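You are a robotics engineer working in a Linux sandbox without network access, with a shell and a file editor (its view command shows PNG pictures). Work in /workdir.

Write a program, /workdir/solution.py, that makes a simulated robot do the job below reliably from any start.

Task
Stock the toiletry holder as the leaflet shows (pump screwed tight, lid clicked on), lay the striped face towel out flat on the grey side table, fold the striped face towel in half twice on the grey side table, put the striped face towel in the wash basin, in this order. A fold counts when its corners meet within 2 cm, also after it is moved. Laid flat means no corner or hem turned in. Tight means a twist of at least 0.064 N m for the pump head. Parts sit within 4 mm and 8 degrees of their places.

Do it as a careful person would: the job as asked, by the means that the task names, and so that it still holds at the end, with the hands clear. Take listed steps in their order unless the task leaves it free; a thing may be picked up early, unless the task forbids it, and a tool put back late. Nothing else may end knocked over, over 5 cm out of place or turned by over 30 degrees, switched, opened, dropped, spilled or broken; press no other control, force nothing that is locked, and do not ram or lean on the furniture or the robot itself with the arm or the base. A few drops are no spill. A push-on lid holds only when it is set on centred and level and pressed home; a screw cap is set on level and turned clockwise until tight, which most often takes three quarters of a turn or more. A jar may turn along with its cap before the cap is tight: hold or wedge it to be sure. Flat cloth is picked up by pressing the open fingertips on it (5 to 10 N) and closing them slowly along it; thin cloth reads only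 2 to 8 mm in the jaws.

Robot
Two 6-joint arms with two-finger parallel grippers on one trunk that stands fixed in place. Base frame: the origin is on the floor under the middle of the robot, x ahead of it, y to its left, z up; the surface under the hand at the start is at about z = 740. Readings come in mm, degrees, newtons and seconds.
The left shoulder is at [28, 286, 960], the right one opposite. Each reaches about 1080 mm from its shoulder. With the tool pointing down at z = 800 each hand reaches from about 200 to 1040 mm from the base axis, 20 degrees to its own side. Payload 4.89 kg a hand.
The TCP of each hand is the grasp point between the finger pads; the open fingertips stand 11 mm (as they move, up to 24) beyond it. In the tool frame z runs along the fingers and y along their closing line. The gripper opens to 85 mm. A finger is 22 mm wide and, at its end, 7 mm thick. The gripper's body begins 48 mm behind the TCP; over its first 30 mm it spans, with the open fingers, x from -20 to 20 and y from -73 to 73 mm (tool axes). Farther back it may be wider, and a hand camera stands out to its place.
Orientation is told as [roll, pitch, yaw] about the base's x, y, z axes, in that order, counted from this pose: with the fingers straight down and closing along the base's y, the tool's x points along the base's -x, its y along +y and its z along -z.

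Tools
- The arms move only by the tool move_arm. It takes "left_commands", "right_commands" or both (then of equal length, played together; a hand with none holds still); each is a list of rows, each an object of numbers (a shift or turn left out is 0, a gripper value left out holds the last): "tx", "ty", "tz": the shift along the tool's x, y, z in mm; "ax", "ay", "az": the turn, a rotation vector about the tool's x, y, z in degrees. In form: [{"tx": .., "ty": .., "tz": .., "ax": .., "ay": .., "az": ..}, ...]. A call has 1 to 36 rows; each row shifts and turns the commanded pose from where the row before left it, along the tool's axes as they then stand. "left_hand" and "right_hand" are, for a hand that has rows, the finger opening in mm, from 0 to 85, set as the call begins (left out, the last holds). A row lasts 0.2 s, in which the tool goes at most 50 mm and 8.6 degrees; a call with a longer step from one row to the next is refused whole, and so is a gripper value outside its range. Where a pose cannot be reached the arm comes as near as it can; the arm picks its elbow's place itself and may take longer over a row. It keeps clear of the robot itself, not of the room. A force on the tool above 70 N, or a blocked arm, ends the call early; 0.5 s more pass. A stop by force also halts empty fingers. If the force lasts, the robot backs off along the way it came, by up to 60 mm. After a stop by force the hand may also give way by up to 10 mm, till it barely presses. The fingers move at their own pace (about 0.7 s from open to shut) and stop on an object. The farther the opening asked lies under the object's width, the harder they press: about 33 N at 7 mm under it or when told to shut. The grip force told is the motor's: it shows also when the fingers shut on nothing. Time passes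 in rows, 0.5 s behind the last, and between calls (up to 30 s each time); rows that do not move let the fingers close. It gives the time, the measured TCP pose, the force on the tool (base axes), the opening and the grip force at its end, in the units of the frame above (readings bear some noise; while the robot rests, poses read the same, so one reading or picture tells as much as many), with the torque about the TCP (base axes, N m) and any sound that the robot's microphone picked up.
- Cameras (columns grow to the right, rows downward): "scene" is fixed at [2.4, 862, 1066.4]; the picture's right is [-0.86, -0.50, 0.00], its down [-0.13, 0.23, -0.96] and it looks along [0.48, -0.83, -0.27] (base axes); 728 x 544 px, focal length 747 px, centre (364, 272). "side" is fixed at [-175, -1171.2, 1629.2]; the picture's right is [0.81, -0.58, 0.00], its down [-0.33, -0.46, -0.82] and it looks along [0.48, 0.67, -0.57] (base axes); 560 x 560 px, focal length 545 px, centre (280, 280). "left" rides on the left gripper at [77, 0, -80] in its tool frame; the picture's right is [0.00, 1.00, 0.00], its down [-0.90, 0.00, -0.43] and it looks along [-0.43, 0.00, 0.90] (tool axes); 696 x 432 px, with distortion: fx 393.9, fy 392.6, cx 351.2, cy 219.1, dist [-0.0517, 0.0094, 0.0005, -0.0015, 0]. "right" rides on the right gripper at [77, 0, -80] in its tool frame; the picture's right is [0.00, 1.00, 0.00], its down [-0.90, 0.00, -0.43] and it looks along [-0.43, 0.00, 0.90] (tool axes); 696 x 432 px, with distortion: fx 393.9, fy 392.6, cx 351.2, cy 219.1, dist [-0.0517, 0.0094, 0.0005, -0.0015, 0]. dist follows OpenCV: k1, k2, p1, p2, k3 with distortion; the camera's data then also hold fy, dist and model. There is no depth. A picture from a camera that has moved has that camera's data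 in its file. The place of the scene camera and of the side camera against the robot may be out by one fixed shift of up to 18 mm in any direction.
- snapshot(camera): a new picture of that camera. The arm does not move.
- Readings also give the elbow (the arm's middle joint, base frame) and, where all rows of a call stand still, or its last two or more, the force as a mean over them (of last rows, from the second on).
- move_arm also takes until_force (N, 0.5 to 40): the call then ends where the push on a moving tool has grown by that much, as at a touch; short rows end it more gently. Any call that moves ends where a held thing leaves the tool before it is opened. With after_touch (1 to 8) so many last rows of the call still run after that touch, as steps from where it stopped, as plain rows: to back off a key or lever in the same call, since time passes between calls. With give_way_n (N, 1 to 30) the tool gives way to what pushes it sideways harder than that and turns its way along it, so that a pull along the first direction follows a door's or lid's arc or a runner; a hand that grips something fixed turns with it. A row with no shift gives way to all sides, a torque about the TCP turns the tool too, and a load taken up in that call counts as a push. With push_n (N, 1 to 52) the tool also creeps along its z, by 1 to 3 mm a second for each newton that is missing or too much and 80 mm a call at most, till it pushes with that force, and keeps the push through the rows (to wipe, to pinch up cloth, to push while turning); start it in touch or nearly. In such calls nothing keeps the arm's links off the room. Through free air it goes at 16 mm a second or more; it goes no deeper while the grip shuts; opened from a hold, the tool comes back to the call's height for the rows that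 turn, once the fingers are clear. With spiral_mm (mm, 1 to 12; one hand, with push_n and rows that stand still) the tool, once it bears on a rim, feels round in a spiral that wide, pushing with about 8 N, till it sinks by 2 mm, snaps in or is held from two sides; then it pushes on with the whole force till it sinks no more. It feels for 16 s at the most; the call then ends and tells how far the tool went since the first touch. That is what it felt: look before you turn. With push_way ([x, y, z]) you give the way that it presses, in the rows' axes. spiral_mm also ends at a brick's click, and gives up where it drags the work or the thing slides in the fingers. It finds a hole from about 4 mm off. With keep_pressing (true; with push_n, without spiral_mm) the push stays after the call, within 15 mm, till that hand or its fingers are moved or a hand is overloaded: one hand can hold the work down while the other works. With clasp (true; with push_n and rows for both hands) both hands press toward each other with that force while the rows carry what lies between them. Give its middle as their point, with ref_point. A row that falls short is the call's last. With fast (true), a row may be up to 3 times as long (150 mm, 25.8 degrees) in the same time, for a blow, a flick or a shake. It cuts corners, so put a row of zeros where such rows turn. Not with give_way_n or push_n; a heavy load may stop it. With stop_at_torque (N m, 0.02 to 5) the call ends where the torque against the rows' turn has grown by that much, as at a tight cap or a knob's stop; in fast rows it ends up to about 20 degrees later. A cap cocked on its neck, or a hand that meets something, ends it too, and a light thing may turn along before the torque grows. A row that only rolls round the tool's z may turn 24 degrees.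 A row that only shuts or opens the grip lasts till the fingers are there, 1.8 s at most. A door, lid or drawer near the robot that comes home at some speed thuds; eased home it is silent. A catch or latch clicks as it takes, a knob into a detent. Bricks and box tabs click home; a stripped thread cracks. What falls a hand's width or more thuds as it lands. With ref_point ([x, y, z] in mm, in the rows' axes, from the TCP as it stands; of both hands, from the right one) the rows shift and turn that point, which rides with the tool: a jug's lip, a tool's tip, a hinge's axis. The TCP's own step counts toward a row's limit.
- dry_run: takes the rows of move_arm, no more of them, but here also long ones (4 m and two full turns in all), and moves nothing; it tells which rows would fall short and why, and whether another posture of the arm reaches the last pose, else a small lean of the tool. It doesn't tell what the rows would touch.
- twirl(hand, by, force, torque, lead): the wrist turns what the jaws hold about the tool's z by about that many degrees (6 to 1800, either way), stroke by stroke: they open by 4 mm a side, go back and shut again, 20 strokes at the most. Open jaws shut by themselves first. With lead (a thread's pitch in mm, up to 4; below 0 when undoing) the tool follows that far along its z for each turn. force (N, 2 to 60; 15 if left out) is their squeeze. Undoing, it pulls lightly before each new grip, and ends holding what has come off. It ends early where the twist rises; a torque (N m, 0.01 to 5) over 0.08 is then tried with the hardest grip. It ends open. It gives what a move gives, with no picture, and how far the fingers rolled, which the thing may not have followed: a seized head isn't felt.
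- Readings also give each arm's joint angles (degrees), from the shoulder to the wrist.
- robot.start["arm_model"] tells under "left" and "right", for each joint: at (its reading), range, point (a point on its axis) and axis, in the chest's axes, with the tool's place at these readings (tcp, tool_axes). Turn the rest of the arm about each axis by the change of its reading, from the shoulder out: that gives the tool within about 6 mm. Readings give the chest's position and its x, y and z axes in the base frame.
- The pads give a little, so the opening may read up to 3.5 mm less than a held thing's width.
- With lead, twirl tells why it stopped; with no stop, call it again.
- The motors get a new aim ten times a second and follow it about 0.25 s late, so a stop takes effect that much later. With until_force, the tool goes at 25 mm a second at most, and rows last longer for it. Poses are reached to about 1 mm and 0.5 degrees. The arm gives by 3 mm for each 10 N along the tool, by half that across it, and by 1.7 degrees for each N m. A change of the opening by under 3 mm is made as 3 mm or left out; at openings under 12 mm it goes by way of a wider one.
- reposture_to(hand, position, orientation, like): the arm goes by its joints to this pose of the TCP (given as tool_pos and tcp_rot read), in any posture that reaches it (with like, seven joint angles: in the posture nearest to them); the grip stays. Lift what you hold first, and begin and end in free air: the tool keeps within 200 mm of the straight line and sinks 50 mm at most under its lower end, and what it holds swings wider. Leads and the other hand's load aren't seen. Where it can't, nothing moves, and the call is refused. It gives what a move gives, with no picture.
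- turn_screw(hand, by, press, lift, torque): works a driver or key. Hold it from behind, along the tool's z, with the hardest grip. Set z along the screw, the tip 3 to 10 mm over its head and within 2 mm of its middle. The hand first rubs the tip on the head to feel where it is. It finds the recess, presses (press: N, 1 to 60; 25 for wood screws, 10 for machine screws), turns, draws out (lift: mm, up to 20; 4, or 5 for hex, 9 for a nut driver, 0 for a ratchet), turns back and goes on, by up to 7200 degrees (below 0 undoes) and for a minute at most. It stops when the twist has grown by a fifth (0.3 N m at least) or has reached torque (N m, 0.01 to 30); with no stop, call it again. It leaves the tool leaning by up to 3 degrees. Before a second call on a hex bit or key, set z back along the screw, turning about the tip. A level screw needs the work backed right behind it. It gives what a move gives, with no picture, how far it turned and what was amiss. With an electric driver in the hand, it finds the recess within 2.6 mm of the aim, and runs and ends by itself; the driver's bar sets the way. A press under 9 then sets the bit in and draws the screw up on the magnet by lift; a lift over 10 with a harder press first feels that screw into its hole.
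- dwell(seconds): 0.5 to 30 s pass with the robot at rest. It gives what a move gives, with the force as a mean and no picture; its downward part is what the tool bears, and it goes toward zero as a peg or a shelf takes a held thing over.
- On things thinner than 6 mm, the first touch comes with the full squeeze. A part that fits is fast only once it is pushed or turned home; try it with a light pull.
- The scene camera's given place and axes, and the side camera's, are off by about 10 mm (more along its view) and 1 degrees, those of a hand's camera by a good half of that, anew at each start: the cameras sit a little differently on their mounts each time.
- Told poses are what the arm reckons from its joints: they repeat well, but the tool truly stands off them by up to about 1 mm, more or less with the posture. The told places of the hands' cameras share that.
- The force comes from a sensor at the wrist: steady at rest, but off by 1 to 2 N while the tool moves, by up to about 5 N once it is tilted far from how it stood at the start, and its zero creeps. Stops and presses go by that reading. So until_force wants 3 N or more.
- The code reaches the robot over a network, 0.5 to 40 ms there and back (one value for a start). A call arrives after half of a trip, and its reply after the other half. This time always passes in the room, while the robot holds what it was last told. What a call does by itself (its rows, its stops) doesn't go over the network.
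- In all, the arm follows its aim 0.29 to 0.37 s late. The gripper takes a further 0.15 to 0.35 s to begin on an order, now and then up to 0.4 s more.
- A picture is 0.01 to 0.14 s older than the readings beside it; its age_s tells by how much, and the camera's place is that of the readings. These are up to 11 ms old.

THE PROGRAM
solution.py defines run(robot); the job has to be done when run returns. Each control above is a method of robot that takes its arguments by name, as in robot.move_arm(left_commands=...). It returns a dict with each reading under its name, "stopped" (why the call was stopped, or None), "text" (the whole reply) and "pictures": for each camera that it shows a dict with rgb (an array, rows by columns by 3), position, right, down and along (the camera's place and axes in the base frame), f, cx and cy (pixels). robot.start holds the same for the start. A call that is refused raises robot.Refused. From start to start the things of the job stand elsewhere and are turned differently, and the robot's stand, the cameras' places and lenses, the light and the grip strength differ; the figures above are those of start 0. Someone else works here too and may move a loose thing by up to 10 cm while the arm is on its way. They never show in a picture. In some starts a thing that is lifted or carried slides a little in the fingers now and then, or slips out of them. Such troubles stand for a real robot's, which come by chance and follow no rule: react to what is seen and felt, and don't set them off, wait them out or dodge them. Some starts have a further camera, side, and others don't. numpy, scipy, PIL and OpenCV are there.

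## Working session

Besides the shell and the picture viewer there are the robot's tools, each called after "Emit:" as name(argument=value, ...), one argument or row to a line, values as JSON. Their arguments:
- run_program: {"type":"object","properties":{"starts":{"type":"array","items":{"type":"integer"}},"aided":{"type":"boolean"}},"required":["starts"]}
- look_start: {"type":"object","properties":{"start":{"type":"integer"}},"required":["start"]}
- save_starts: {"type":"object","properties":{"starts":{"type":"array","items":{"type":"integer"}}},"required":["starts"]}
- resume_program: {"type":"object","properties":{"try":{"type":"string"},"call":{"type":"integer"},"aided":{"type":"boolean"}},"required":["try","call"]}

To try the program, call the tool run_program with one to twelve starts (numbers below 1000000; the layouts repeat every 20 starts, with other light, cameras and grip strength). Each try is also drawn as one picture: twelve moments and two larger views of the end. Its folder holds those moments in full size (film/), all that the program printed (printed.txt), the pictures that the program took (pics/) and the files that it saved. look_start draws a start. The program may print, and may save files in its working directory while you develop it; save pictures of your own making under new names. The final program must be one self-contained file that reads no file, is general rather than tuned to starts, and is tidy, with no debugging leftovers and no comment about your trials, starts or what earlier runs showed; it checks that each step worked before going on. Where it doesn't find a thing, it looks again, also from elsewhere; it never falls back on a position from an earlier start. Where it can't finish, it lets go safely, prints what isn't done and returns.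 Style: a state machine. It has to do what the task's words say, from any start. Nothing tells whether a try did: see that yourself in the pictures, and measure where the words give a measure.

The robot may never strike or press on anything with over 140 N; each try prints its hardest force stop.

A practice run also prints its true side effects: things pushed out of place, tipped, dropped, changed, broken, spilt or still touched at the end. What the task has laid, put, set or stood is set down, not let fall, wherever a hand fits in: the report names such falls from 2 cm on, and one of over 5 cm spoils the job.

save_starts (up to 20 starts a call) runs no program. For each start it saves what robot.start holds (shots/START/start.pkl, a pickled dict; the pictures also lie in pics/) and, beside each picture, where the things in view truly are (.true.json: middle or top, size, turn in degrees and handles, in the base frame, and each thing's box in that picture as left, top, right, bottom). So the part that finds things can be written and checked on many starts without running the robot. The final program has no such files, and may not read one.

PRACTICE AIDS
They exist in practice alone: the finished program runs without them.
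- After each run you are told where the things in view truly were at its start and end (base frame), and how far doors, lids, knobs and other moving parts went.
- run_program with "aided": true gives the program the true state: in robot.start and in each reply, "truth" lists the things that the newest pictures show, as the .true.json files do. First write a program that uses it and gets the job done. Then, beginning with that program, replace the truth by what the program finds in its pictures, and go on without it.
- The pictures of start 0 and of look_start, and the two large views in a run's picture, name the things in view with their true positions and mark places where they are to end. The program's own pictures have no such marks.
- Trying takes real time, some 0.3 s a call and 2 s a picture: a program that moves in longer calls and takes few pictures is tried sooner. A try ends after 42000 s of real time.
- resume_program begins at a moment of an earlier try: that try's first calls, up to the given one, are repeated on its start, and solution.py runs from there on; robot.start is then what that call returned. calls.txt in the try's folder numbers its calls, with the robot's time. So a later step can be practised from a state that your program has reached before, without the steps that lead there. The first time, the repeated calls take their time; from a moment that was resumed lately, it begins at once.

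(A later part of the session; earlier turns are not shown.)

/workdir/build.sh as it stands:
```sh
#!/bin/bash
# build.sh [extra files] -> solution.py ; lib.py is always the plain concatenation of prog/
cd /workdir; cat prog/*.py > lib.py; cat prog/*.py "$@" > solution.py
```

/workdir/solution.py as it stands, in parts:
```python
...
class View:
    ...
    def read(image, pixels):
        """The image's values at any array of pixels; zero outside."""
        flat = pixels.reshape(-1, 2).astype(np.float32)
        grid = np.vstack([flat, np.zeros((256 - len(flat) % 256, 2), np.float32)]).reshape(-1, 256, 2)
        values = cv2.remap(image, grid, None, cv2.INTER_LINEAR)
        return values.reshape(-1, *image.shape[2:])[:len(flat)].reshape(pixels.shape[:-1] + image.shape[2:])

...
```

```bash
cd /workdir; sed -n 1,260p prog/70_towel.py
```

```text
# ---------------------------------------------------------------------------------------------
# The states that deal with the towel
# ---------------------------------------------------------------------------------------------

SIDES = {'left': 1, 'right': -1}
TOWEL_STEPS = ('laid out flat', 'folded once', 'folded twice', 'put in the basin')
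MOST_LAYS = 36
LEAFLET_VIEWS = ((-55, 10), (0, 0), (0, 30), (55, 10))  # its print is good for calibrating a camera

# A pinch: the opening of the fingers, how far inside the hem their middle is, how far they lean, how
# hard they press, and the least that the jaws read with all layers in them.
Pinch = collections.namedtuple('Pinch', 'opening inset tilt force least')
CORNER_PINCH, ATHWART_PINCH = Pinch(40, 10, 9, 7, 1), Pinch(40, 14, 0, 7, 1)
STACK_PINCH, MIDDLE_PINCH = Pinch(62, 22, 12, 10, 7.5), Pinch(50, 0, 0, 10, 1)

# A fold: its pinch, the height of its arc, the fingers' height and lean where they let go, how far
# beyond them the hem then lands, and the level of the cloth.
Fold = collections.namedtuple('Fold', 'pinch rise height tilt flop level')
LONG_FOLD = Fold(Pinch(44, 14, 0, 7, 1), 95, 16, 0, 33.5, CLOTH_TOP)
SHORT_FOLD = Fold(Pinch(50, 16, 6, 7, 5.5), 145, 28, 20, 38, FOLDED_TOP)


def pinch_pose(point, inward, yaw, pinch):
    """The tool's pose with the outer fingertip on the table beside the hem, and the inner one over the cloth."""
    tip = point + pinch.inset * inward
    tip[2] = TABLE_TOP + (pinch.opening / 2 + 7) * math.sin(math.radians(pinch.tilt))
    return turn(-pinch.tilt * across(inward), tip) @ backed(tool_pose(tip, yaw), finger_reach(pinch.opening))


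def tip_pose(point, height, yaw, opening=4.0, lean=np.zeros(3)):
    """The tool's pose with its fingertips at a height over a point of the table."""
    tip = vec(point[0], point[1], TABLE_TOP + height)
    return turn(across(lean), tip) @ backed(tool_pose(tip, yaw), finger_reach(opening))


def arc(start, end, yaw, fold):
    """The poses that carry a pinched hem over the cloth and down."""
    way = (end - start) * (1, 1, 0)
    return [tip_pose(start + part * way, lift * fold.rise + part * fold.height, yaw, lean=fold.tilt * part * unit(way))
            for part, lift in ((0.07, 0.37), (0.25, 0.82), (0.5, 0.93), (0.78, 0.42), (0.93, 0.13), (1, 0))]


def packet_way(place, outward):
    """The poses that draw the folded towel, hanging by its corners, down on a place; the corners point `outward`."""
    way = ((-150, 300), (-150, 250), (-135, 220), (-95, 185), (5, 72), (55, 24), (100, 14))
    return [tip_pose(place + run * outward, height + place[2] - TABLE_TOP, heading(outward) - 90, 10) for run, height in way]


def hands_apart(left, right):
    return Bodies([(hand_shape(45), left)]).gaps(carry(right, hand_points(45))).min() >= 20


class Job(Stocking):
    """The whole job: after the stocking come the states for the towel."""

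    def __init__(self, robot):
        super().__init__(robot)
        self.spot = self.basin_home = self.basin_away = self.towel = self.failed = None
        self.tried, self.bunched = [], []
        self.lays = self.stows = self.towel_steps = 0

    def move_both(self, ways, **options):
        stopped = self.hands.follow(ways, **options)
        if stopped:
            raise Setback(f'a hand was stopped: {stopped}')

    def towel_view(self, hand):
        return self.scene.without_leaflet(self.hands.snapshot(hand))

    def outline(self, views, height=CLOTH_TOP):
        middle = self.scene.table[:2, 3]
        return Outline(views, (middle - TABLE_SIZE / 2 + 8, middle + TABLE_SIZE / 2 - 8), height)

    def look_down(self, centre, distance):
        """A picture from each hand that can get over its side of a place."""
        goals = {}
        for hand, side in SIDES.items():
            self.rise(hand, 900)
            poses = (viewpoint(centre + side * 130 * Y, distance, 0, pitch) for pitch in (20, 10, 0))
            goals[hand] = next((pose for pose in poses if self.hands.arms[hand].strain(pose) < 2), PARKED[hand])
        self.fly(**goals)
        return [self.towel_view(hand) for hand in HANDS if goals[hand] is not PARKED[hand]]

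    def see_towel(self, centre, distance=430, level=CLOTH_TOP):
        """The towel's outline; if a part of it is not in sight, the hands look from other places too."""
        views = []
        for aside in (-20, -70, 60):
            views += self.look_down(centre + aside * X, distance)
            towel = self.outline(views, level)
            if towel.whole:
                break
            centre, distance = towel.middle if towel.area > 2000 else self.spot - 150 * Y, distance + 40
        if towel.area < 8000:
            raise Setback('the towel was not found')
        note('  towel', towel.whole, towel.area, towel.corners()[:, :2].round(1).tolist(), round(towel.unevenness(), 1), np.round(towel.size()))
        return towel

    def see_basin(self):
        """The basin's pose; if it is not where it was, the right hand looks from other places too."""
        scene, views = self.scene, []
        self.rise()
        self.fly(left=PARKED['left'])
        self.rise('right')
        places = [(carry(scene.table, (x, y, 0)), stances) for x, y, stances in
                  ((-110, -220, ((-70, 10), (0, -10), (0, 35), (70, 10))), (-110, -330, [(0, 15)]), (60, -330, [(0, 15)]))]
        if 'basin' in scene.poses:
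            places.insert(0, (place_of(scene.poses['basin']), [(0, 15), (-50, 10)]))
        for centre, stances in places:
            views += self.look_round(centre, 400, stances, 'right')
            if 'basin' not in scene.poses:
                if len(stances) > 1:
                    continue
                self.hands.calibrate('right', views)
            basin, share = find_basin(views, scene.table)
            note('  basin', basin is not None and (place_of(basin), heading(basin[:3, 0])), share)
            if share > 0.22:
                scene.poses['basin'] = basin
                return basin
        raise Setback('the basin was not found')

    def slide_basin(self, y):
        """Pushes the basin by its right wall with two fingers, which also set it straight."""
        hands, basin = self.hands, self.scene.poses['basin']
        away = y < basin[1, 3]
        start = carry(basin, (0, -105 + (45 if away else -36), 0))
        end = vec(basin[0, 3], y - 105 + (14 if away else -11), 0)
        ways = [[tip_pose(start, 150, yaw, 85), tip_pose(start, 32, yaw, 85), tip_pose(end, 32, yaw, 85)] for yaw in (-90, 90)]
        over, down, pushed = min(ways, key=lambda way: sum(map(hands.arms['right'].strain, way)))
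        self.fly(right=over)
        self.move(raised(down, 35), hand='right')
        if hands.go(down, hand='right', step=5, until_force=6):
            raise Setback('the fingers met the rim of the basin')
        stopped = hands.go(pushed, hand='right', step=10, until_force=20)
        note('  pushed', stopped, hands.force('right'))
        self.move(shift((6 if away else -6) * Y) @ hands.pose('right'), raised(hands.pose('right'), 120), hand='right')
        self.scene.poses['basin'] = shift((basin[0, 3], y, TABLE_TOP))

    def map_towel(self):
        """Chooses the place for the towel, between the board and the basin, and how far the basin must give way."""
        scene, basin = self.scene, self.see_basin()
        self.hands.calibrate('right', self.look_round(place_of(scene.poses['leaflet']), 480, LEAFLET_VIEWS, 'right'))
        near = scene.table[0, 3] - TABLE_SIZE[0] / 2
        x = near + np.clip(scene.poses['leaflet'][0, 3] - near - TOWEL_WIDTH - 68, 25, 105) + TOWEL_WIDTH / 2
        rims = np.vstack([carry(scene.board, ring(160, 120, 0, 10)[0]), carry(scene.poses['holder'], ring(110, 48, 0, 10)[0])])
        rims = np.vstack([rims, *(carry(scene.poses[name], SHAPES[name].shell(0, 50)) for name in SEATS if name in scene.poses)])
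        left = rims[np.abs(rims[:, 0] - x) < TOWEL_WIDTH / 2 + 50, 1].min() - 30
        wanted = left - TOWEL_LENGTH - 80 - 105
        self.basin_home = basin[1, 3]
        self.basin_away = min(max(wanted, scene.table[1, 3] - TABLE_SIZE[1] / 2 + 35), self.basin_home)
        self.spot = vec(x, left - TOWEL_LENGTH / 2 + np.clip(self.basin_away - wanted - 12, -12, 24) / 2, TABLE_TOP)
        note('  room', self.spot, wanted - basin[1, 3], self.basin_away - basin[1, 3])
        return 'make_room'

    def make_room(self):
        """Pushes the basin aside until the towel can lie flat."""
        if self.see_basin()[1, 3] < self.basin_away + 10:
            return 'spread'
        self.slide_basin(self.basin_away)
        return 'make_room'

    def return_basin(self):
        """Pushes the basin back until it is in its own place."""
        if self.see_basin()[1, 3] > self.basin_home - 25:
            return 'stow'
        self.slide_basin(self.basin_home)
        return 'return_basin'

    def clearance(self, hand, tool, opening):
        """How far a hand that pinches there stays from the things; negative if it cannot get there."""
        arm = self.hands.arms[hand]
        if max(arm.strain(raised(tool, height)) for height in (0, 130)) == math.inf or arm.solve(tool)[-1] < -110:
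            return -1.0
        points = np.vstack([hand_points(width) for width in range(opening, 0, -14)])
        return Bodies(self.scene.things()).gaps(carry(tool, points)).min()

    def pinch(self, tools, marks, pinch, level=CLOTH_TOP):
        """Presses the open fingertips on the cloth and closes them.

        On the way down each hand checks that its mark, a tip of the outline, is still in its place.
        """
        hands = self.hands
        self.tried += marks.values()
        idle = {hand: PARKED[hand] for hand in HANDS if hand not in tools}
        self.fly(pinch.opening, **idle, **{hand: raised(tool, 130) for hand, tool in tools.items()})
        for hand, mark in marks.items():
            towel = self.outline([self.towel_view(hand)], level)
            offset = min(((tip.place - mark) * (1, 1, 0) for tip in towel.tips()), key=norm, default=100 * X)
            note('  hover', hand, offset[:2].round(1), norm((towel.points - mark)[:, :2]).min().round())
            if norm(offset) < 22:
                tools[hand] = shift(offset) @ tools[hand]
            elif norm((towel.points - mark)[:, :2]).min() > 15 and self.tries_at(mark) < 2:
                raise Setback('the towel is not where it was')
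        self.move_both({hand: [raised(tool, 45 if marks else 100)] for hand, tool in tools.items()})
        landing = dict(tools)
        while landing and hands.follow({hand: [raised(tool, 3)] for hand, tool in landing.items()}, step=5, until_force=4):
            del landing[max(landing, key=lambda hand: hands.force(hand)[2])]
        hands.send({hand: [STILL] * 3 for hand in tools}, push_n=pinch.force)
        note('  pressed', [(hands.force(hand)[2], (place_of(hands.pose(hand)) - place_of(tool)).round(1).tolist()) for hand, tool in tools.items()])
        hands.send({hand: [STILL] for hand in tools}, 0, push_n=pinch.force)
        note('  pinched', [(hands.width(hand), (place_of(hands.pose(hand)) - place_of(tool)).round(1).tolist()) for hand, tool in tools.items()])
        if min(map(hands.width, tools)) < pinch.least or not set(tools) <= set(hands.holders()):
            self.let_go(tools, pinch.opening - 10)
            raise Setback('the fingers did not catch the cloth')

    def let_go(self, names, opening):
        hands = self.hands
        note('  let go', [(hands.width(hand), place_of(hands.pose(hand)).tolist(), hands.force(hand).tolist()) for hand in names])
        hands.send({hand: [STILL] for hand in names}, opening)
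        hands.follow({hand: [raised(hands.pose(hand), 70)] for hand in names}, step=14)

    def tries_at(self, point):
        return sum(int(norm((place - point)[:2]) < 20) for place in self.tried)

    def tip_pinch(self, hand, tip):
        """The kind of pinch for a tip of the outline and the tool's pose, or None if there is no room for it.

        The fingers close toward the tip; after two misses they close athwart.
        """
        side, tries = SIDES[hand], self.tries_at(tip.place) % 3
        pinch = CORNER_PINCH._replace(inset=CORNER_PINCH.inset + 3 * tries)
        ways = [(ATHWART_PINCH, 0, 90)] * (tries == 2) + [(pinch, twist, twist) for twist in (0, 15, -15, 30, -30, 45, -45)]
        for half_turn, (pinch, twist, closing) in itertools.product((0, 180), ways):
            inward = carry(turn(twist * Z), tip.inward)
            point = tip.place + 17 * (tip.inward - (tip.inward @ inward) * inward)
            yaw = side * (heading(tip.inward) + closing + 90) % 180
            yaw -= math.copysign(half_turn, yaw - 60)
            tool = pinch_pose(point, inward, side * yaw, pinch)
            if abs(yaw - 60) < 121 and self.clearance(hand, tool, pinch.opening) > 4:
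                return pinch, tool
        return None

    def choose_tips(self, towel):
        """The tips that are most likely the ends of a hem, best a long one, or else one tip; and how to pinch them."""
        tips = towel.tips()
        note('  tips', [(*tip.place[:2].round().tolist(), round(heading(tip.inward)), tip.plain) for tip in tips])
        doubt = 100 if self.lays or self.tried else 25

        def cost(choice):
            first, second = (list(choice.values())[end] for end in (0, -1))
            line = second.place - first.place
            excess = norm(line) - TOWEL_LENGTH
            facing = max(angle_between(first.inward, line), angle_between(second.inward, -line)) < 22
            opposite = first.plain and second.plain and facing and excess > -90
            doubts = sum(doubt * (not tip.plain) + 20 * self.tries_at(tip.place) for tip in choice.values())
            return max(2 * excess - 20, -0.5 * excess, 0) + doubts + 120 * opposite + 0.015 * (first.place + second.place)[0]

        choices = [{hand: tip} for hand in HANDS for tip in tips if SIDES[hand] * (tip.place - self.spot)[1] > -60]
        if self.lays % 4 < 3 or towel.area > 0.7 * TOWEL_LENGTH * TOWEL_WIDTH:
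            choices += [dict(zip(HANDS, pair)) for pair in itertools.permutations(tips, 2)
                        if norm(pair[0].place - pair[1].place) > 140 and angle_between(pair[0].place - pair[1].place, Y) < 90]
        for choice in sorted(choices, key=cost):
            pinches = {hand: self.tip_pinch(hand, tip) for hand, tip in choice.items()}
            if all(pinches.values()) and (len(pinches) == 1 or hands_apart(*(tool for _, tool in pinches.values()))):
                return choice, pinches
        return {}, {}

    def spread(self):
        """Looks whether the towel lies flat; if not, takes it up by its corners."""
```

```bash
cd /workdir; sed -n 261,510p prog/70_towel.py; cat prog/80_run.py; cat dev_tail.py x.py xv.py
```

```text
        self.towel = towel = self.see_towel(self.spot)
        self.towel_steps = int(towel.whole and towel.unevenness() < 10 + np.clip(self.lays - 3, 0, 3))
        if self.towel_steps:
            return 'fold_long'
        if self.lays >= MOST_LAYS:
            return 'stuck'
        tips, pinches = self.choose_tips(towel)
        if not tips or self.in_basin(towel.middle):
            return 'fetch'
        self.bunched = [hand for hand, (pinch, _) in pinches.items() if pinch is ATHWART_PINCH]
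        tools = {hand: tool for hand, (_, tool) in pinches.items()}
        note('  chosen', {hand: (*tip.place[:2].round().tolist(), round(heading(tools[hand][:3, 1]) - 90)) for hand, tip in tips.items()}, self.bunched)
        self.pinch(tools, {hand: tip.place for hand, tip in tips.items()}, CORNER_PINCH)
        self.tried = []
        self.lays += 1
        return 'lay' if len(tools) == 2 else 'trail'

    def lay(self):
        """Lifts the towel by two corners, draws it taut and lays it down toward the robot."""
        hands = self.hands

        def pair_at(x, half, height):
            return {hand: tip_pose(self.spot + (x + 80 * (hand in self.bunched and x < 0), side * half, 0), height, 60 * side,
                                   lean=min(310 - height, 0) / 3.5 * X) for hand, side in SIDES.items()}

        def span():
            return place_of(hands.pose('left')) - place_of(hands.pose('right'))

        far, near, widest = TOWEL_WIDTH / 2, -TOWEL_WIDTH / 2, TOWEL_LENGTH / 2
        half = np.clip(norm(span()) / 2 - 12, 110, widest)
        starts, goals = {hand: raised(hands.pose(hand), 100) for hand in HANDS}, pair_at(far + 45, half, 285)
        middle = np.mean([place_of(pose) for pose in (*starts.values(), *goals.values())], 0)
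        halfway = {hand: frame((start @ turn(turn_between(start, goals[hand]) / 2))[:3, :3],
                               middle + SIDES[hand] * half * unit(unit(span()) + Y)) for hand, start in starts.items()}
        if hands.follow({hand: [starts[hand], halfway[hand], goals[hand]] for hand in HANDS}, step=35):
            return 'trail'
        for _ in range(3):
            slack = hands.force('right')[1] - hands.force('left')[1] < 2.5 and norm(span()) < 2 * widest
            if slack and len(hands.holders()) == 2:
                hands.follow({hand: [pose] for hand, pose in pair_at(far + 45, widest + 3, 285).items()}, step=3, until_force=3)
                note('  stretched', round(norm(span())), hands.force('left'), hands.force('right'))
        note('  taut', round(norm(span())), hands.force('left'), hands.force('right'), hands.width('left'), hands.width('right'))
        if len(hands.holders()) < 2:
            return 'trail'
        turning = max(near + 50, 400 - self.spot[0])
        way = [(far + 45, 285), (far + 15, 265), (far - 30, 210), (turning + 40, 210), (turning, 310), (far + 45, 300),
               (far + 45, 285), (far + 15, 270), (far - 30, 240)]
        if norm(span()) < 320:  # by a short hem it is too long for the room, and gets a pleat
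            way = [(x, height + TOWEL_LENGTH - TOWEL_WIDTH) for x, height in way] + [(far - 110, 295), (far - 40, 225)]
        way = [pair_at(x, norm(span()) / 2 - 3, height) for x, height in way + [(near + 60, 50), (near + 25, 19), (near + 5, 7)]]
        if hands.follow({hand: [poses[hand] for poses in way] for hand in HANDS}, step=30) and hands.pose()[2, 3] > 820:
            return 'trail'
        self.smooth_corners(way[-1])
        return 'spread'

    def smooth_corners(self, tools):
        """Lets the corners go, strokes them outward with the inner fingers and pats them down."""
        hands = self.hands
        hands.send({hand: [STILL] for hand in HANDS}, 24)
        hands.follow({hand: [raised(tools[hand], -0.5) @ shift(24 * side * Y)] for hand, side in SIDES.items()}, step=9)
        hands.send({hand: [STILL] * 3 for hand in HANDS}, push_n=5)
        self.let_go(HANDS, 24)

    def trail(self):
        """Lets the towel hang from one hand, and draws it out on the table so that its corners show."""
        hands = self.hands
        for hand in hands.holders()[:1]:
            side, other = SIDES[hand], HANDS[hand == 'left']
            hands.grip(60, other)
            self.rise(other, 1050)
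            self.fly(**{other: PARKED[other]})
            start, end = self.spot + (70, -side * 130, 0), self.spot + (-100, side * 195, 0)
            way = [(0, 460, 35), (0.1, 410, 30)] * int(hands.pose(hand)[2, 3] < 820) + [(0.9, 45, 0), (1, 7, 0)]
            way = [tip_pose(start + part * (end - start), height, 60 * side, lean=lean * unit(end - start))
                   for part, height, lean in way]
            note('  trail', [round(hands.arms[hand].strain(pose), 1) for pose in way])
            self.rise(hand, 860)
            self.move(*(pose for pose in way if hands.arms[hand].strain(pose) < math.inf), hand=hand, step=35)
            self.let_go([hand], 24)
        return 'spread'

    def in_basin(self, points, margin=0.0):
        return bool(np.all(np.abs(carry(inverse(self.scene.poses['basin']), points)[..., :2]) < vec(160, 105) + margin))

    def fetch(self):
        """Takes the towel by its middle, from wherever no corner can be pinched, and brings it to its place."""
        self.lays += 1
        hand = 'left' if self.towel.middle[1] > self.spot[1] + 100 else 'right'
        tools = [pinch_pose(self.towel.core, X, yaw, MIDDLE_PINCH) for yaw in (90, -90, 45, -45, 0)]
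        tool = max(tools, key=lambda tool: min(self.clearance(hand, raised(tool, 8), MIDDLE_PINCH.opening), 3.5))
        self.pinch({hand: tool}, {}, MIDDLE_PINCH)
        self.rise(hand, 1080)
        self.lay_packet(packet_way(self.spot + (-55, 60, 0), Y), hand)
        return 'make_room'

    def fold_over(self, ends, fold):
        """Carries each hand's point of the hem over to its mate.

        `ends` gives for each hand: its point and the mate, the corners next to them, and the hand's yaw.
        """
        hands, pinch = self.hands, fold.pinch
        ways = {hand: unit(end - start) for hand, (start, end, *_) in ends.items()}
        tools = {hand: pinch_pose(start, ways[hand], yaw, pinch) for hand, (start, *_, yaw) in ends.items()}
        note('  clear', [round(self.clearance(hand, tool, pinch.opening)) for hand, tool in tools.items()])
        self.pinch(tools, {hand: end[2] for hand, end in ends.items()}, pinch, fold.level)
        starts = {hand: place_of(hands.pose(hand)) for hand in ends}
        goals = {hand: end - (fold.flop + 0.38 * pinch.opening) * ways[hand] for hand, (_, end, *_) in ends.items()}
        self.move_both({hand: arc(starts[hand], goals[hand], ends[hand][-1], fold)[:4] for hand in ends}, step=30)
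        for hand, (_, end, _, mate, _) in ends.items():
            points = self.outline([self.towel_view(hand)], fold.level).points - mate
            ahead, aside = points @ ways[hand], points @ unit(end - mate - (end - mate) @ ways[hand] * ways[hand])
            hem = ahead[(np.abs(ahead) < 45) & (aside > 18) & (aside < 60)]
            note('  mate', hand, mate[:2], len(hem), len(hem) and (np.median(hem) * ways[hand])[:2])
            if len(hem) > 20:
                goals[hand] = end + (np.median(hem) - (end - mate) @ ways[hand] - fold.flop) * ways[hand]
        self.move_both({hand: arc(starts[hand], goals[hand], ends[hand][-1], fold)[4:] for hand in ends}, step=15)
        self.let_go(ends, pinch.opening - 20)

    def fold_long(self):
        """Lays the far hem on the near one, a little to the left, as the second fold draws the inner layer back."""
        near_left, near_right, far_right, far_left = self.towel.corners()
        hem = unit(far_left + near_left - far_right - near_right)
        middle = (near_left + near_right) / 2 + 10 * hem
        half = norm(far_left - far_right) / 2 - 16
        ends = {}
        for hand, far, near in (('left', far_left, near_left), ('right', far_right, near_right)):
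            side = SIDES[hand]
            start, end = far - 16 * side * hem, middle + side * half * unit(near_left - near_right)
            ends[hand] = start, end, far, near, heading(hem) - 90 + 90 * side
        self.fold_over(ends, LONG_FOLD)
        return 'fold_short'

    def fold_short(self):
        """Checks the first fold, and lays the right end on the left one."""
        towel = self.see_towel(self.spot - 68 * X, 350, FOLDED_TOP)
        if not towel.measures(FOLDED_SIZE, 13):
            return 'make_room'
        self.towel_steps = 2
        near_left, near_right, far_right, far_left = towel.corners()
        start, end = near_right + 64 * unit(far_right - near_right), near_left + 66 * unit(far_left - near_left)
        yaw = heading(near_left - near_right) - 90
        poses = [pinch_pose(start, unit(end - start), yaw, SHORT_FOLD.pinch), *arc(start, end, yaw, SHORT_FOLD)]
        hand = min(HANDS, key=lambda hand: max(map(self.hands.arms[hand].strain, poses)) + (hand == 'left'))
        self.fold_over({hand: (start, end, near_right, near_left, yaw)}, SHORT_FOLD)
        return 'return_basin'

    def take_packet(self, towel):
        """Pinches the four corners of the folded towel, so that they stay together, and peels it off the table.

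        Says whether the lowest corner came along. After each miss, the pinch is deeper.
        """
        near_left, near_right, _, _ = towel.corners()
        deeper = 3 * min(self.stows, 3)
        pinch = STACK_PINCH._replace(inset=STACK_PINCH.inset + deeper, opening=STACK_PINCH.opening + 2 * deeper)
        self.stows += 1
        for angle in (42, 49, 56, 63):
            inward = carry(turn(angle * Z), unit(near_right - near_left))
            yaw = heading(inward) + 90
            tool = pinch_pose(near_left - 3 * across(inward), inward, yaw, pinch)
            note('  clear', angle, round(self.clearance('right', tool, pinch.opening)))
            if self.clearance('right', tool, pinch.opening) > 4:
                break
        self.pinch({'right': tool}, {'right': near_left}, pinch, PACKET_TOP)
        report(self, 'pinched')
        start = place_of(self.hands.pose('right'))
        way = [tip_pose(start + run * inward, height, yaw) for run, height in ((10, 63), (40, 110), (63, 165), (100, 240), (100, 300))]
        self.move(*way[:2], hand='right', step=30, rest=1)
        bared = near_left + np.arange(0, 22)[:, None, None] * inward + np.arange(-6, 7)[:, None] * across(inward)
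        left_behind = map_of([self.towel_view('right')], CLOTH_TOP - PACKET_TOP, yellowness, bared.astype(np.float32))
        note('  bared', np.isnan(left_behind).mean(), np.nansum(left_behind) / left_behind.size)
        if np.nansum(left_behind) > 0.3 * left_behind.size:
            return False
        self.move(*way[2:], hand='right', step=30)
        report(self, 'hanging')
        return True

    def lay_packet(self, way, hand='right'):
        self.move(*self.hands.arms[hand].sweep(self.hands.pose(hand), way[0], 4), hand=hand, step=30, rest=3)
        self.move(*way[1:], hand=hand, step=22)
        note('  let go', self.hands.width(hand), place_of(self.hands.pose(hand)), self.hands.force(hand))
        report(self, 'down')
        self.hands.grip(40, hand)
        self.move(raised(way[-1], 120), hand=hand, step=12)

    def stow(self):
        """Checks the second fold, and lays the folded towel lengthwise in the basin."""
        towel = self.see_towel(self.spot + (-68, 100, 0), 350, PACKET_TOP)
        if self.in_basin(towel.middle):
            return 'finish'
        if not towel.measures(PACKET_SIZE, (13, 20)):
            return 'make_room'
        self.towel_steps = 3
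        if not self.take_packet(towel):
            self.put_down()
            return 'make_room'
        basin = self.scene.poses['basin']
        ways = [packet_way(carry(basin, (0, 0, 4)), carry(turn(angle * Z), basin[:3, 0])) for angle in (34, 214)]
        self.lay_packet(min(ways, key=lambda way: max(map(self.hands.arms['right'].strain, way))))
        return 'finish'

    def finish(self):
        """Checks that the towel lies in the basin, still folded."""
        views = []
        for distance, aside in ((380, -20), (430, -60), (430, 40)):
            centre = place_of(self.scene.poses['basin']) + aside * X
            views += map(self.scene.without_leaflet, self.look_round(centre, distance, [(0, 20)], 'right'))
            self.towel = towel = self.outline(views, PACKET_TOP + 4)
            note('  final', towel.whole, np.round(towel.size()), towel.area, np.abs(carry(inverse(self.scene.poses['basin']), towel.points)[:, :2]).max(0))
            if towel.measures(PACKET_SIZE, (16, 23)) and self.in_basin(towel.points, 10):
                self.towel_steps = 4
                return 'done'
        self.towel_steps = 0
        return 'fetch' if towel.area > 8000 else 'make_room'

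    def put_down(self):
        """Lowers whatever the hands hold until it rests, and lets it go."""
        hands, holders = self.hands, self.hands.holders()
        if holders:
            height = min(hands.pose(hand)[2, 3] for hand in holders) - TABLE_TOP - 35
            hands.follow({hand: [raised(hands.pose(hand), -max(height, 0))] for hand in holders}, step=5, until_force=4)
            self.let_go(holders, max(map(hands.width, holders)) + 22)

    def recover(self):
        """After a setback: frees the hands, and goes on with a state that begins with a look."""
        if hasattr(Stocking, self.failed):
            return self.put_back()
        self.put_down()
        return 'make_room' if self.failed in ('lay', 'trail', 'fetch', 'fold_long') else self.failed

    def restore_basin(self):
        if self.basin_home is not None:
            self.return_basin()

    def park(self):
        for hand in HANDS:
            self.rise(hand)
        self.fly(**PARKED)

    def undone(self):
        scene = self.scene
        return ([f'the {name} is not in its place' for name in SEATS if name not in scene.seated] +
                [f'the {name} is not fastened' for name in SEATS if SEATS[name].travel and name not in scene.fastened] +
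                [f'the towel is not {step}' for step in TOWEL_STEPS[self.towel_steps:]])


# ---------------------------------------------------------------------------------------------
# Running the states
# ---------------------------------------------------------------------------------------------

MOST_STATES = 300
MOST_SETBACKS = 12  # in one state, with one part


def run(robot):
    job, state, setbacks = Job(robot), 'map_table', collections.Counter()
    for _ in range(MOST_STATES):
        try:
            state = getattr(job, state)()
        except Exception as trouble:  # a setback, a refused call, or a picture that makes no sense
            print(f'{state}: {trouble}')
            if state != 'recover':
                job.failed = state
            state = 'recover'
            setbacks[job.failed, job.part] += 1
        if state in ('done', 'stuck') or max(setbacks.values(), default=0) > MOST_SETBACKS:
            break
    if state == 'done':
        print('The job is done.')
        return
    for step in (job.put_down, job.restore_basin, job.park):
            step()
    print('Not done: ' + '; '.join(job.undone()) + '.')

import json as _json, time as _time, pickle as _pickle, os as _os, traceback as _tb
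np.set_printoptions(suppress=True,precision=2,linewidth=200)
class Rec:
    def __init__(s, robot):
        s._r = robot; s.start = robot.start; s.Refused = robot.Refused; s.n = 0
        s.f = open('log.jsonl', 'w'); s._w('start', {}, robot.start, 0)
    def _w(s, name, k, r, dt):
        d = {a: b for a, b in r.items() if a not in ('pictures',)}
        d['cams'] = {c: {a: np.asarray(b).tolist() for a, b in p.items() if a != 'rgb'} for c, p in r.get('pictures', {}).items()}
        s.f.write(_json.dumps(dict(n=s.n, name=name, args=k, dt=dt, reply=d), default=lambda o: np.asarray(o).tolist()) + '\n'); s.f.flush()
    def __getattr__(s, name):
        def f(**k):
            t = _time.time(); s.n += 1
            r = getattr(s._r, name)(**k); s._w(name, k, r, _time.time() - t); return r
        return f
_log=open('notes.txt','w')
def note(*w):
    print(*w,file=_log,flush=True)
def _plain(o):
    if isinstance(o,Grasp): return ('Grasp',tuple(o))
    return o
def save_state(job,state,robot):
    d={k:_plain(v) for k,v in vars(job).items() if k not in('hands','scene','arm','towel')}
    _pickle.dump(dict(state=state,job=d,scene=vars(job.scene),readings={k:v for k,v in job.hands.readings.items() if k!='pictures'},mounts=job.hands.mounts,start={k:v for k,v in job._start.items() if k!='pictures'}),open(f'state_{robot.n:03d}_{state}.pkl','wb'))
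def load_state(cls,robot,path):
    d=_pickle.load(open(path,'rb'));now=robot.start;robot.start=d['start'];job=cls(robot)
    for k,v in d['job'].items(): setattr(job,k,Grasp(*v[1]) if isinstance(v,tuple) and v and isinstance(v[0],str) and v[0]=='Grasp' else v)
    vars(job.scene).update(d['scene']);job.hands.readings.update(d['readings']);job.hands.mounts=d['mounts'];job._start=d['start']
    return job,d['state']

_KEYS={(535, 169): 0, (660, 285): 1, (493, 363): 2, (611, 295): 3, (718, 284): 4, (497, 396): 5, (516, 468): 6, (681, 388): 7, (501, 251): 8, (586, 368): 9, (588, 474): 10, (525, 387): 11, (627, 376): 12, (495, 263): 13, (481, 350): 14, (569, 350): 15, (592, 470): 16, (578, 392): 17, (674, 280): 18, (646, 462): 19}
def layout(robot):
    p=robot.start['left_tool_pos'];return min(_KEYS.items(),key=lambda k:abs(k[0][0]-p[0])+abs(k[0][1]-p[1]))[1]
def corners_now(job):
    t=[t for t in job.hands.readings.get('truth') or [] if t['name']=='striped face towel']
    return (np.array(t[0]['own_corners']),t[0].get('lies_open')) if t else (None,None)
def report(job,label):
    c,o=corners_now(job)
    if c is None: return 0
    s=max(norm(a[:2]-b[:2]) for a in c for b in c);s3=max(norm(a-b) for a in c for b in c)
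    if s<70:
        m=c.mean(0);tip=carry(job.hands.pose('right'),(0,0,24.5))
        note('  >>',f'{label:10s}','w',job.hands.width('right'),'mid',m.round().astype(int),'-tip',(m-tip).round().astype(int),'|',' '.join(str((p-m).round().astype(int)) for p in c),'spread',round(s),round(s3))
    else: note('  >>',label,' '.join(f'({p[0]:.0f},{p[1]:.0f},{p[2]-740:.0f})' for p in c),'spread',round(s),o)
    return s
STATES='map_table survey take bring seat put_aside screw press map_towel make_room spread lay trail fetch fold_long fold_short return_basin stow finish recover'.split()
def _wrap(name):
    f=getattr(Job,name)
    def g(job):
        robot=job.hands.robot
        if not hasattr(job,'_start'): job._start={k:v for k,v in robot.start.items() if k!='pictures'}
        save_state(job,name,robot);note('==',name,job.part,robot.n,job.hands.readings['time'])
        try: nxt=f(job)
        except Setback as e: note('!!',e);raise
        except Exception: note('!!',_tb.format_exc());raise
        if name in('lay','trail','fetch','fold_long','fold_short','stow','finish'): report(job,name)
        if SKIP and nxt in('take','screw','press'): nxt='map_towel'
        return nxt
    setattr(Job,name,g)
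for _n in STATES: _wrap(_n)
_run=run
SKIP=False
def run(robot):
    _run(Rec(robot))
```

```bash
cd /workdir; ./build.sh dev_tail.py x.py xv.py; python -c "import ast;ast.parse(open('solution.py').read())"; cat t40.py
```

```text
import json,glob,sys,re,numpy as np,collections
from scipy.spatial.transform import Rotation as Ro
for run in sorted(glob.glob(f'runs/{sys.argv[1]}_*')):
    L=[json.loads(l) for l in open(run+'/log.jsonl')];T={};odd=collections.Counter();fm=0
    for d in L:
        r=d['reply']
        for t in r.get('truth') or []: T[t['name']]=t
        for w in ('leant','lean','blocked','thud','crack','limit at 70','left the tool','out of reach','scrap'):
            if w in r.get('text',''): odd[w]+=1
        if r.get('heard'): odd[str(r['heard'])]+=1
        fm=max(fm,*(np.linalg.norm(r.get(h+'_ft_force',[0])) for h in('left','right')))
    N=open(run+'/notes.txt').read()
    print(run[5:],dict(odd),'maxF',round(fm))
    print('    ',[l.strip()[:60] for l in N.split('\n') if l.startswith('!!')])
    if T:
        H=T['toiletry holder'];R=Ro.from_euler('z',-H['yaw'],degrees=True)
        print('    ',*[f"{k.split()[-1]}{R.apply(np.subtract(T[k]['centre'],H['centre'])).round().astype(int).tolist()}t{T[k].get('tilt')}y{(T[k]['yaw']-H['yaw']+180)%360-180:.0f}" for k in('body wash bottle','pump head','soap dish','guest soap','sipping beaker','spout lid')])
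    print('    ',[re.sub(r'np.float64','',l.strip())[:70] for l in N.split('\n') if 'screw' in l or 'turned' in l or 'tight' in l][:8])
```

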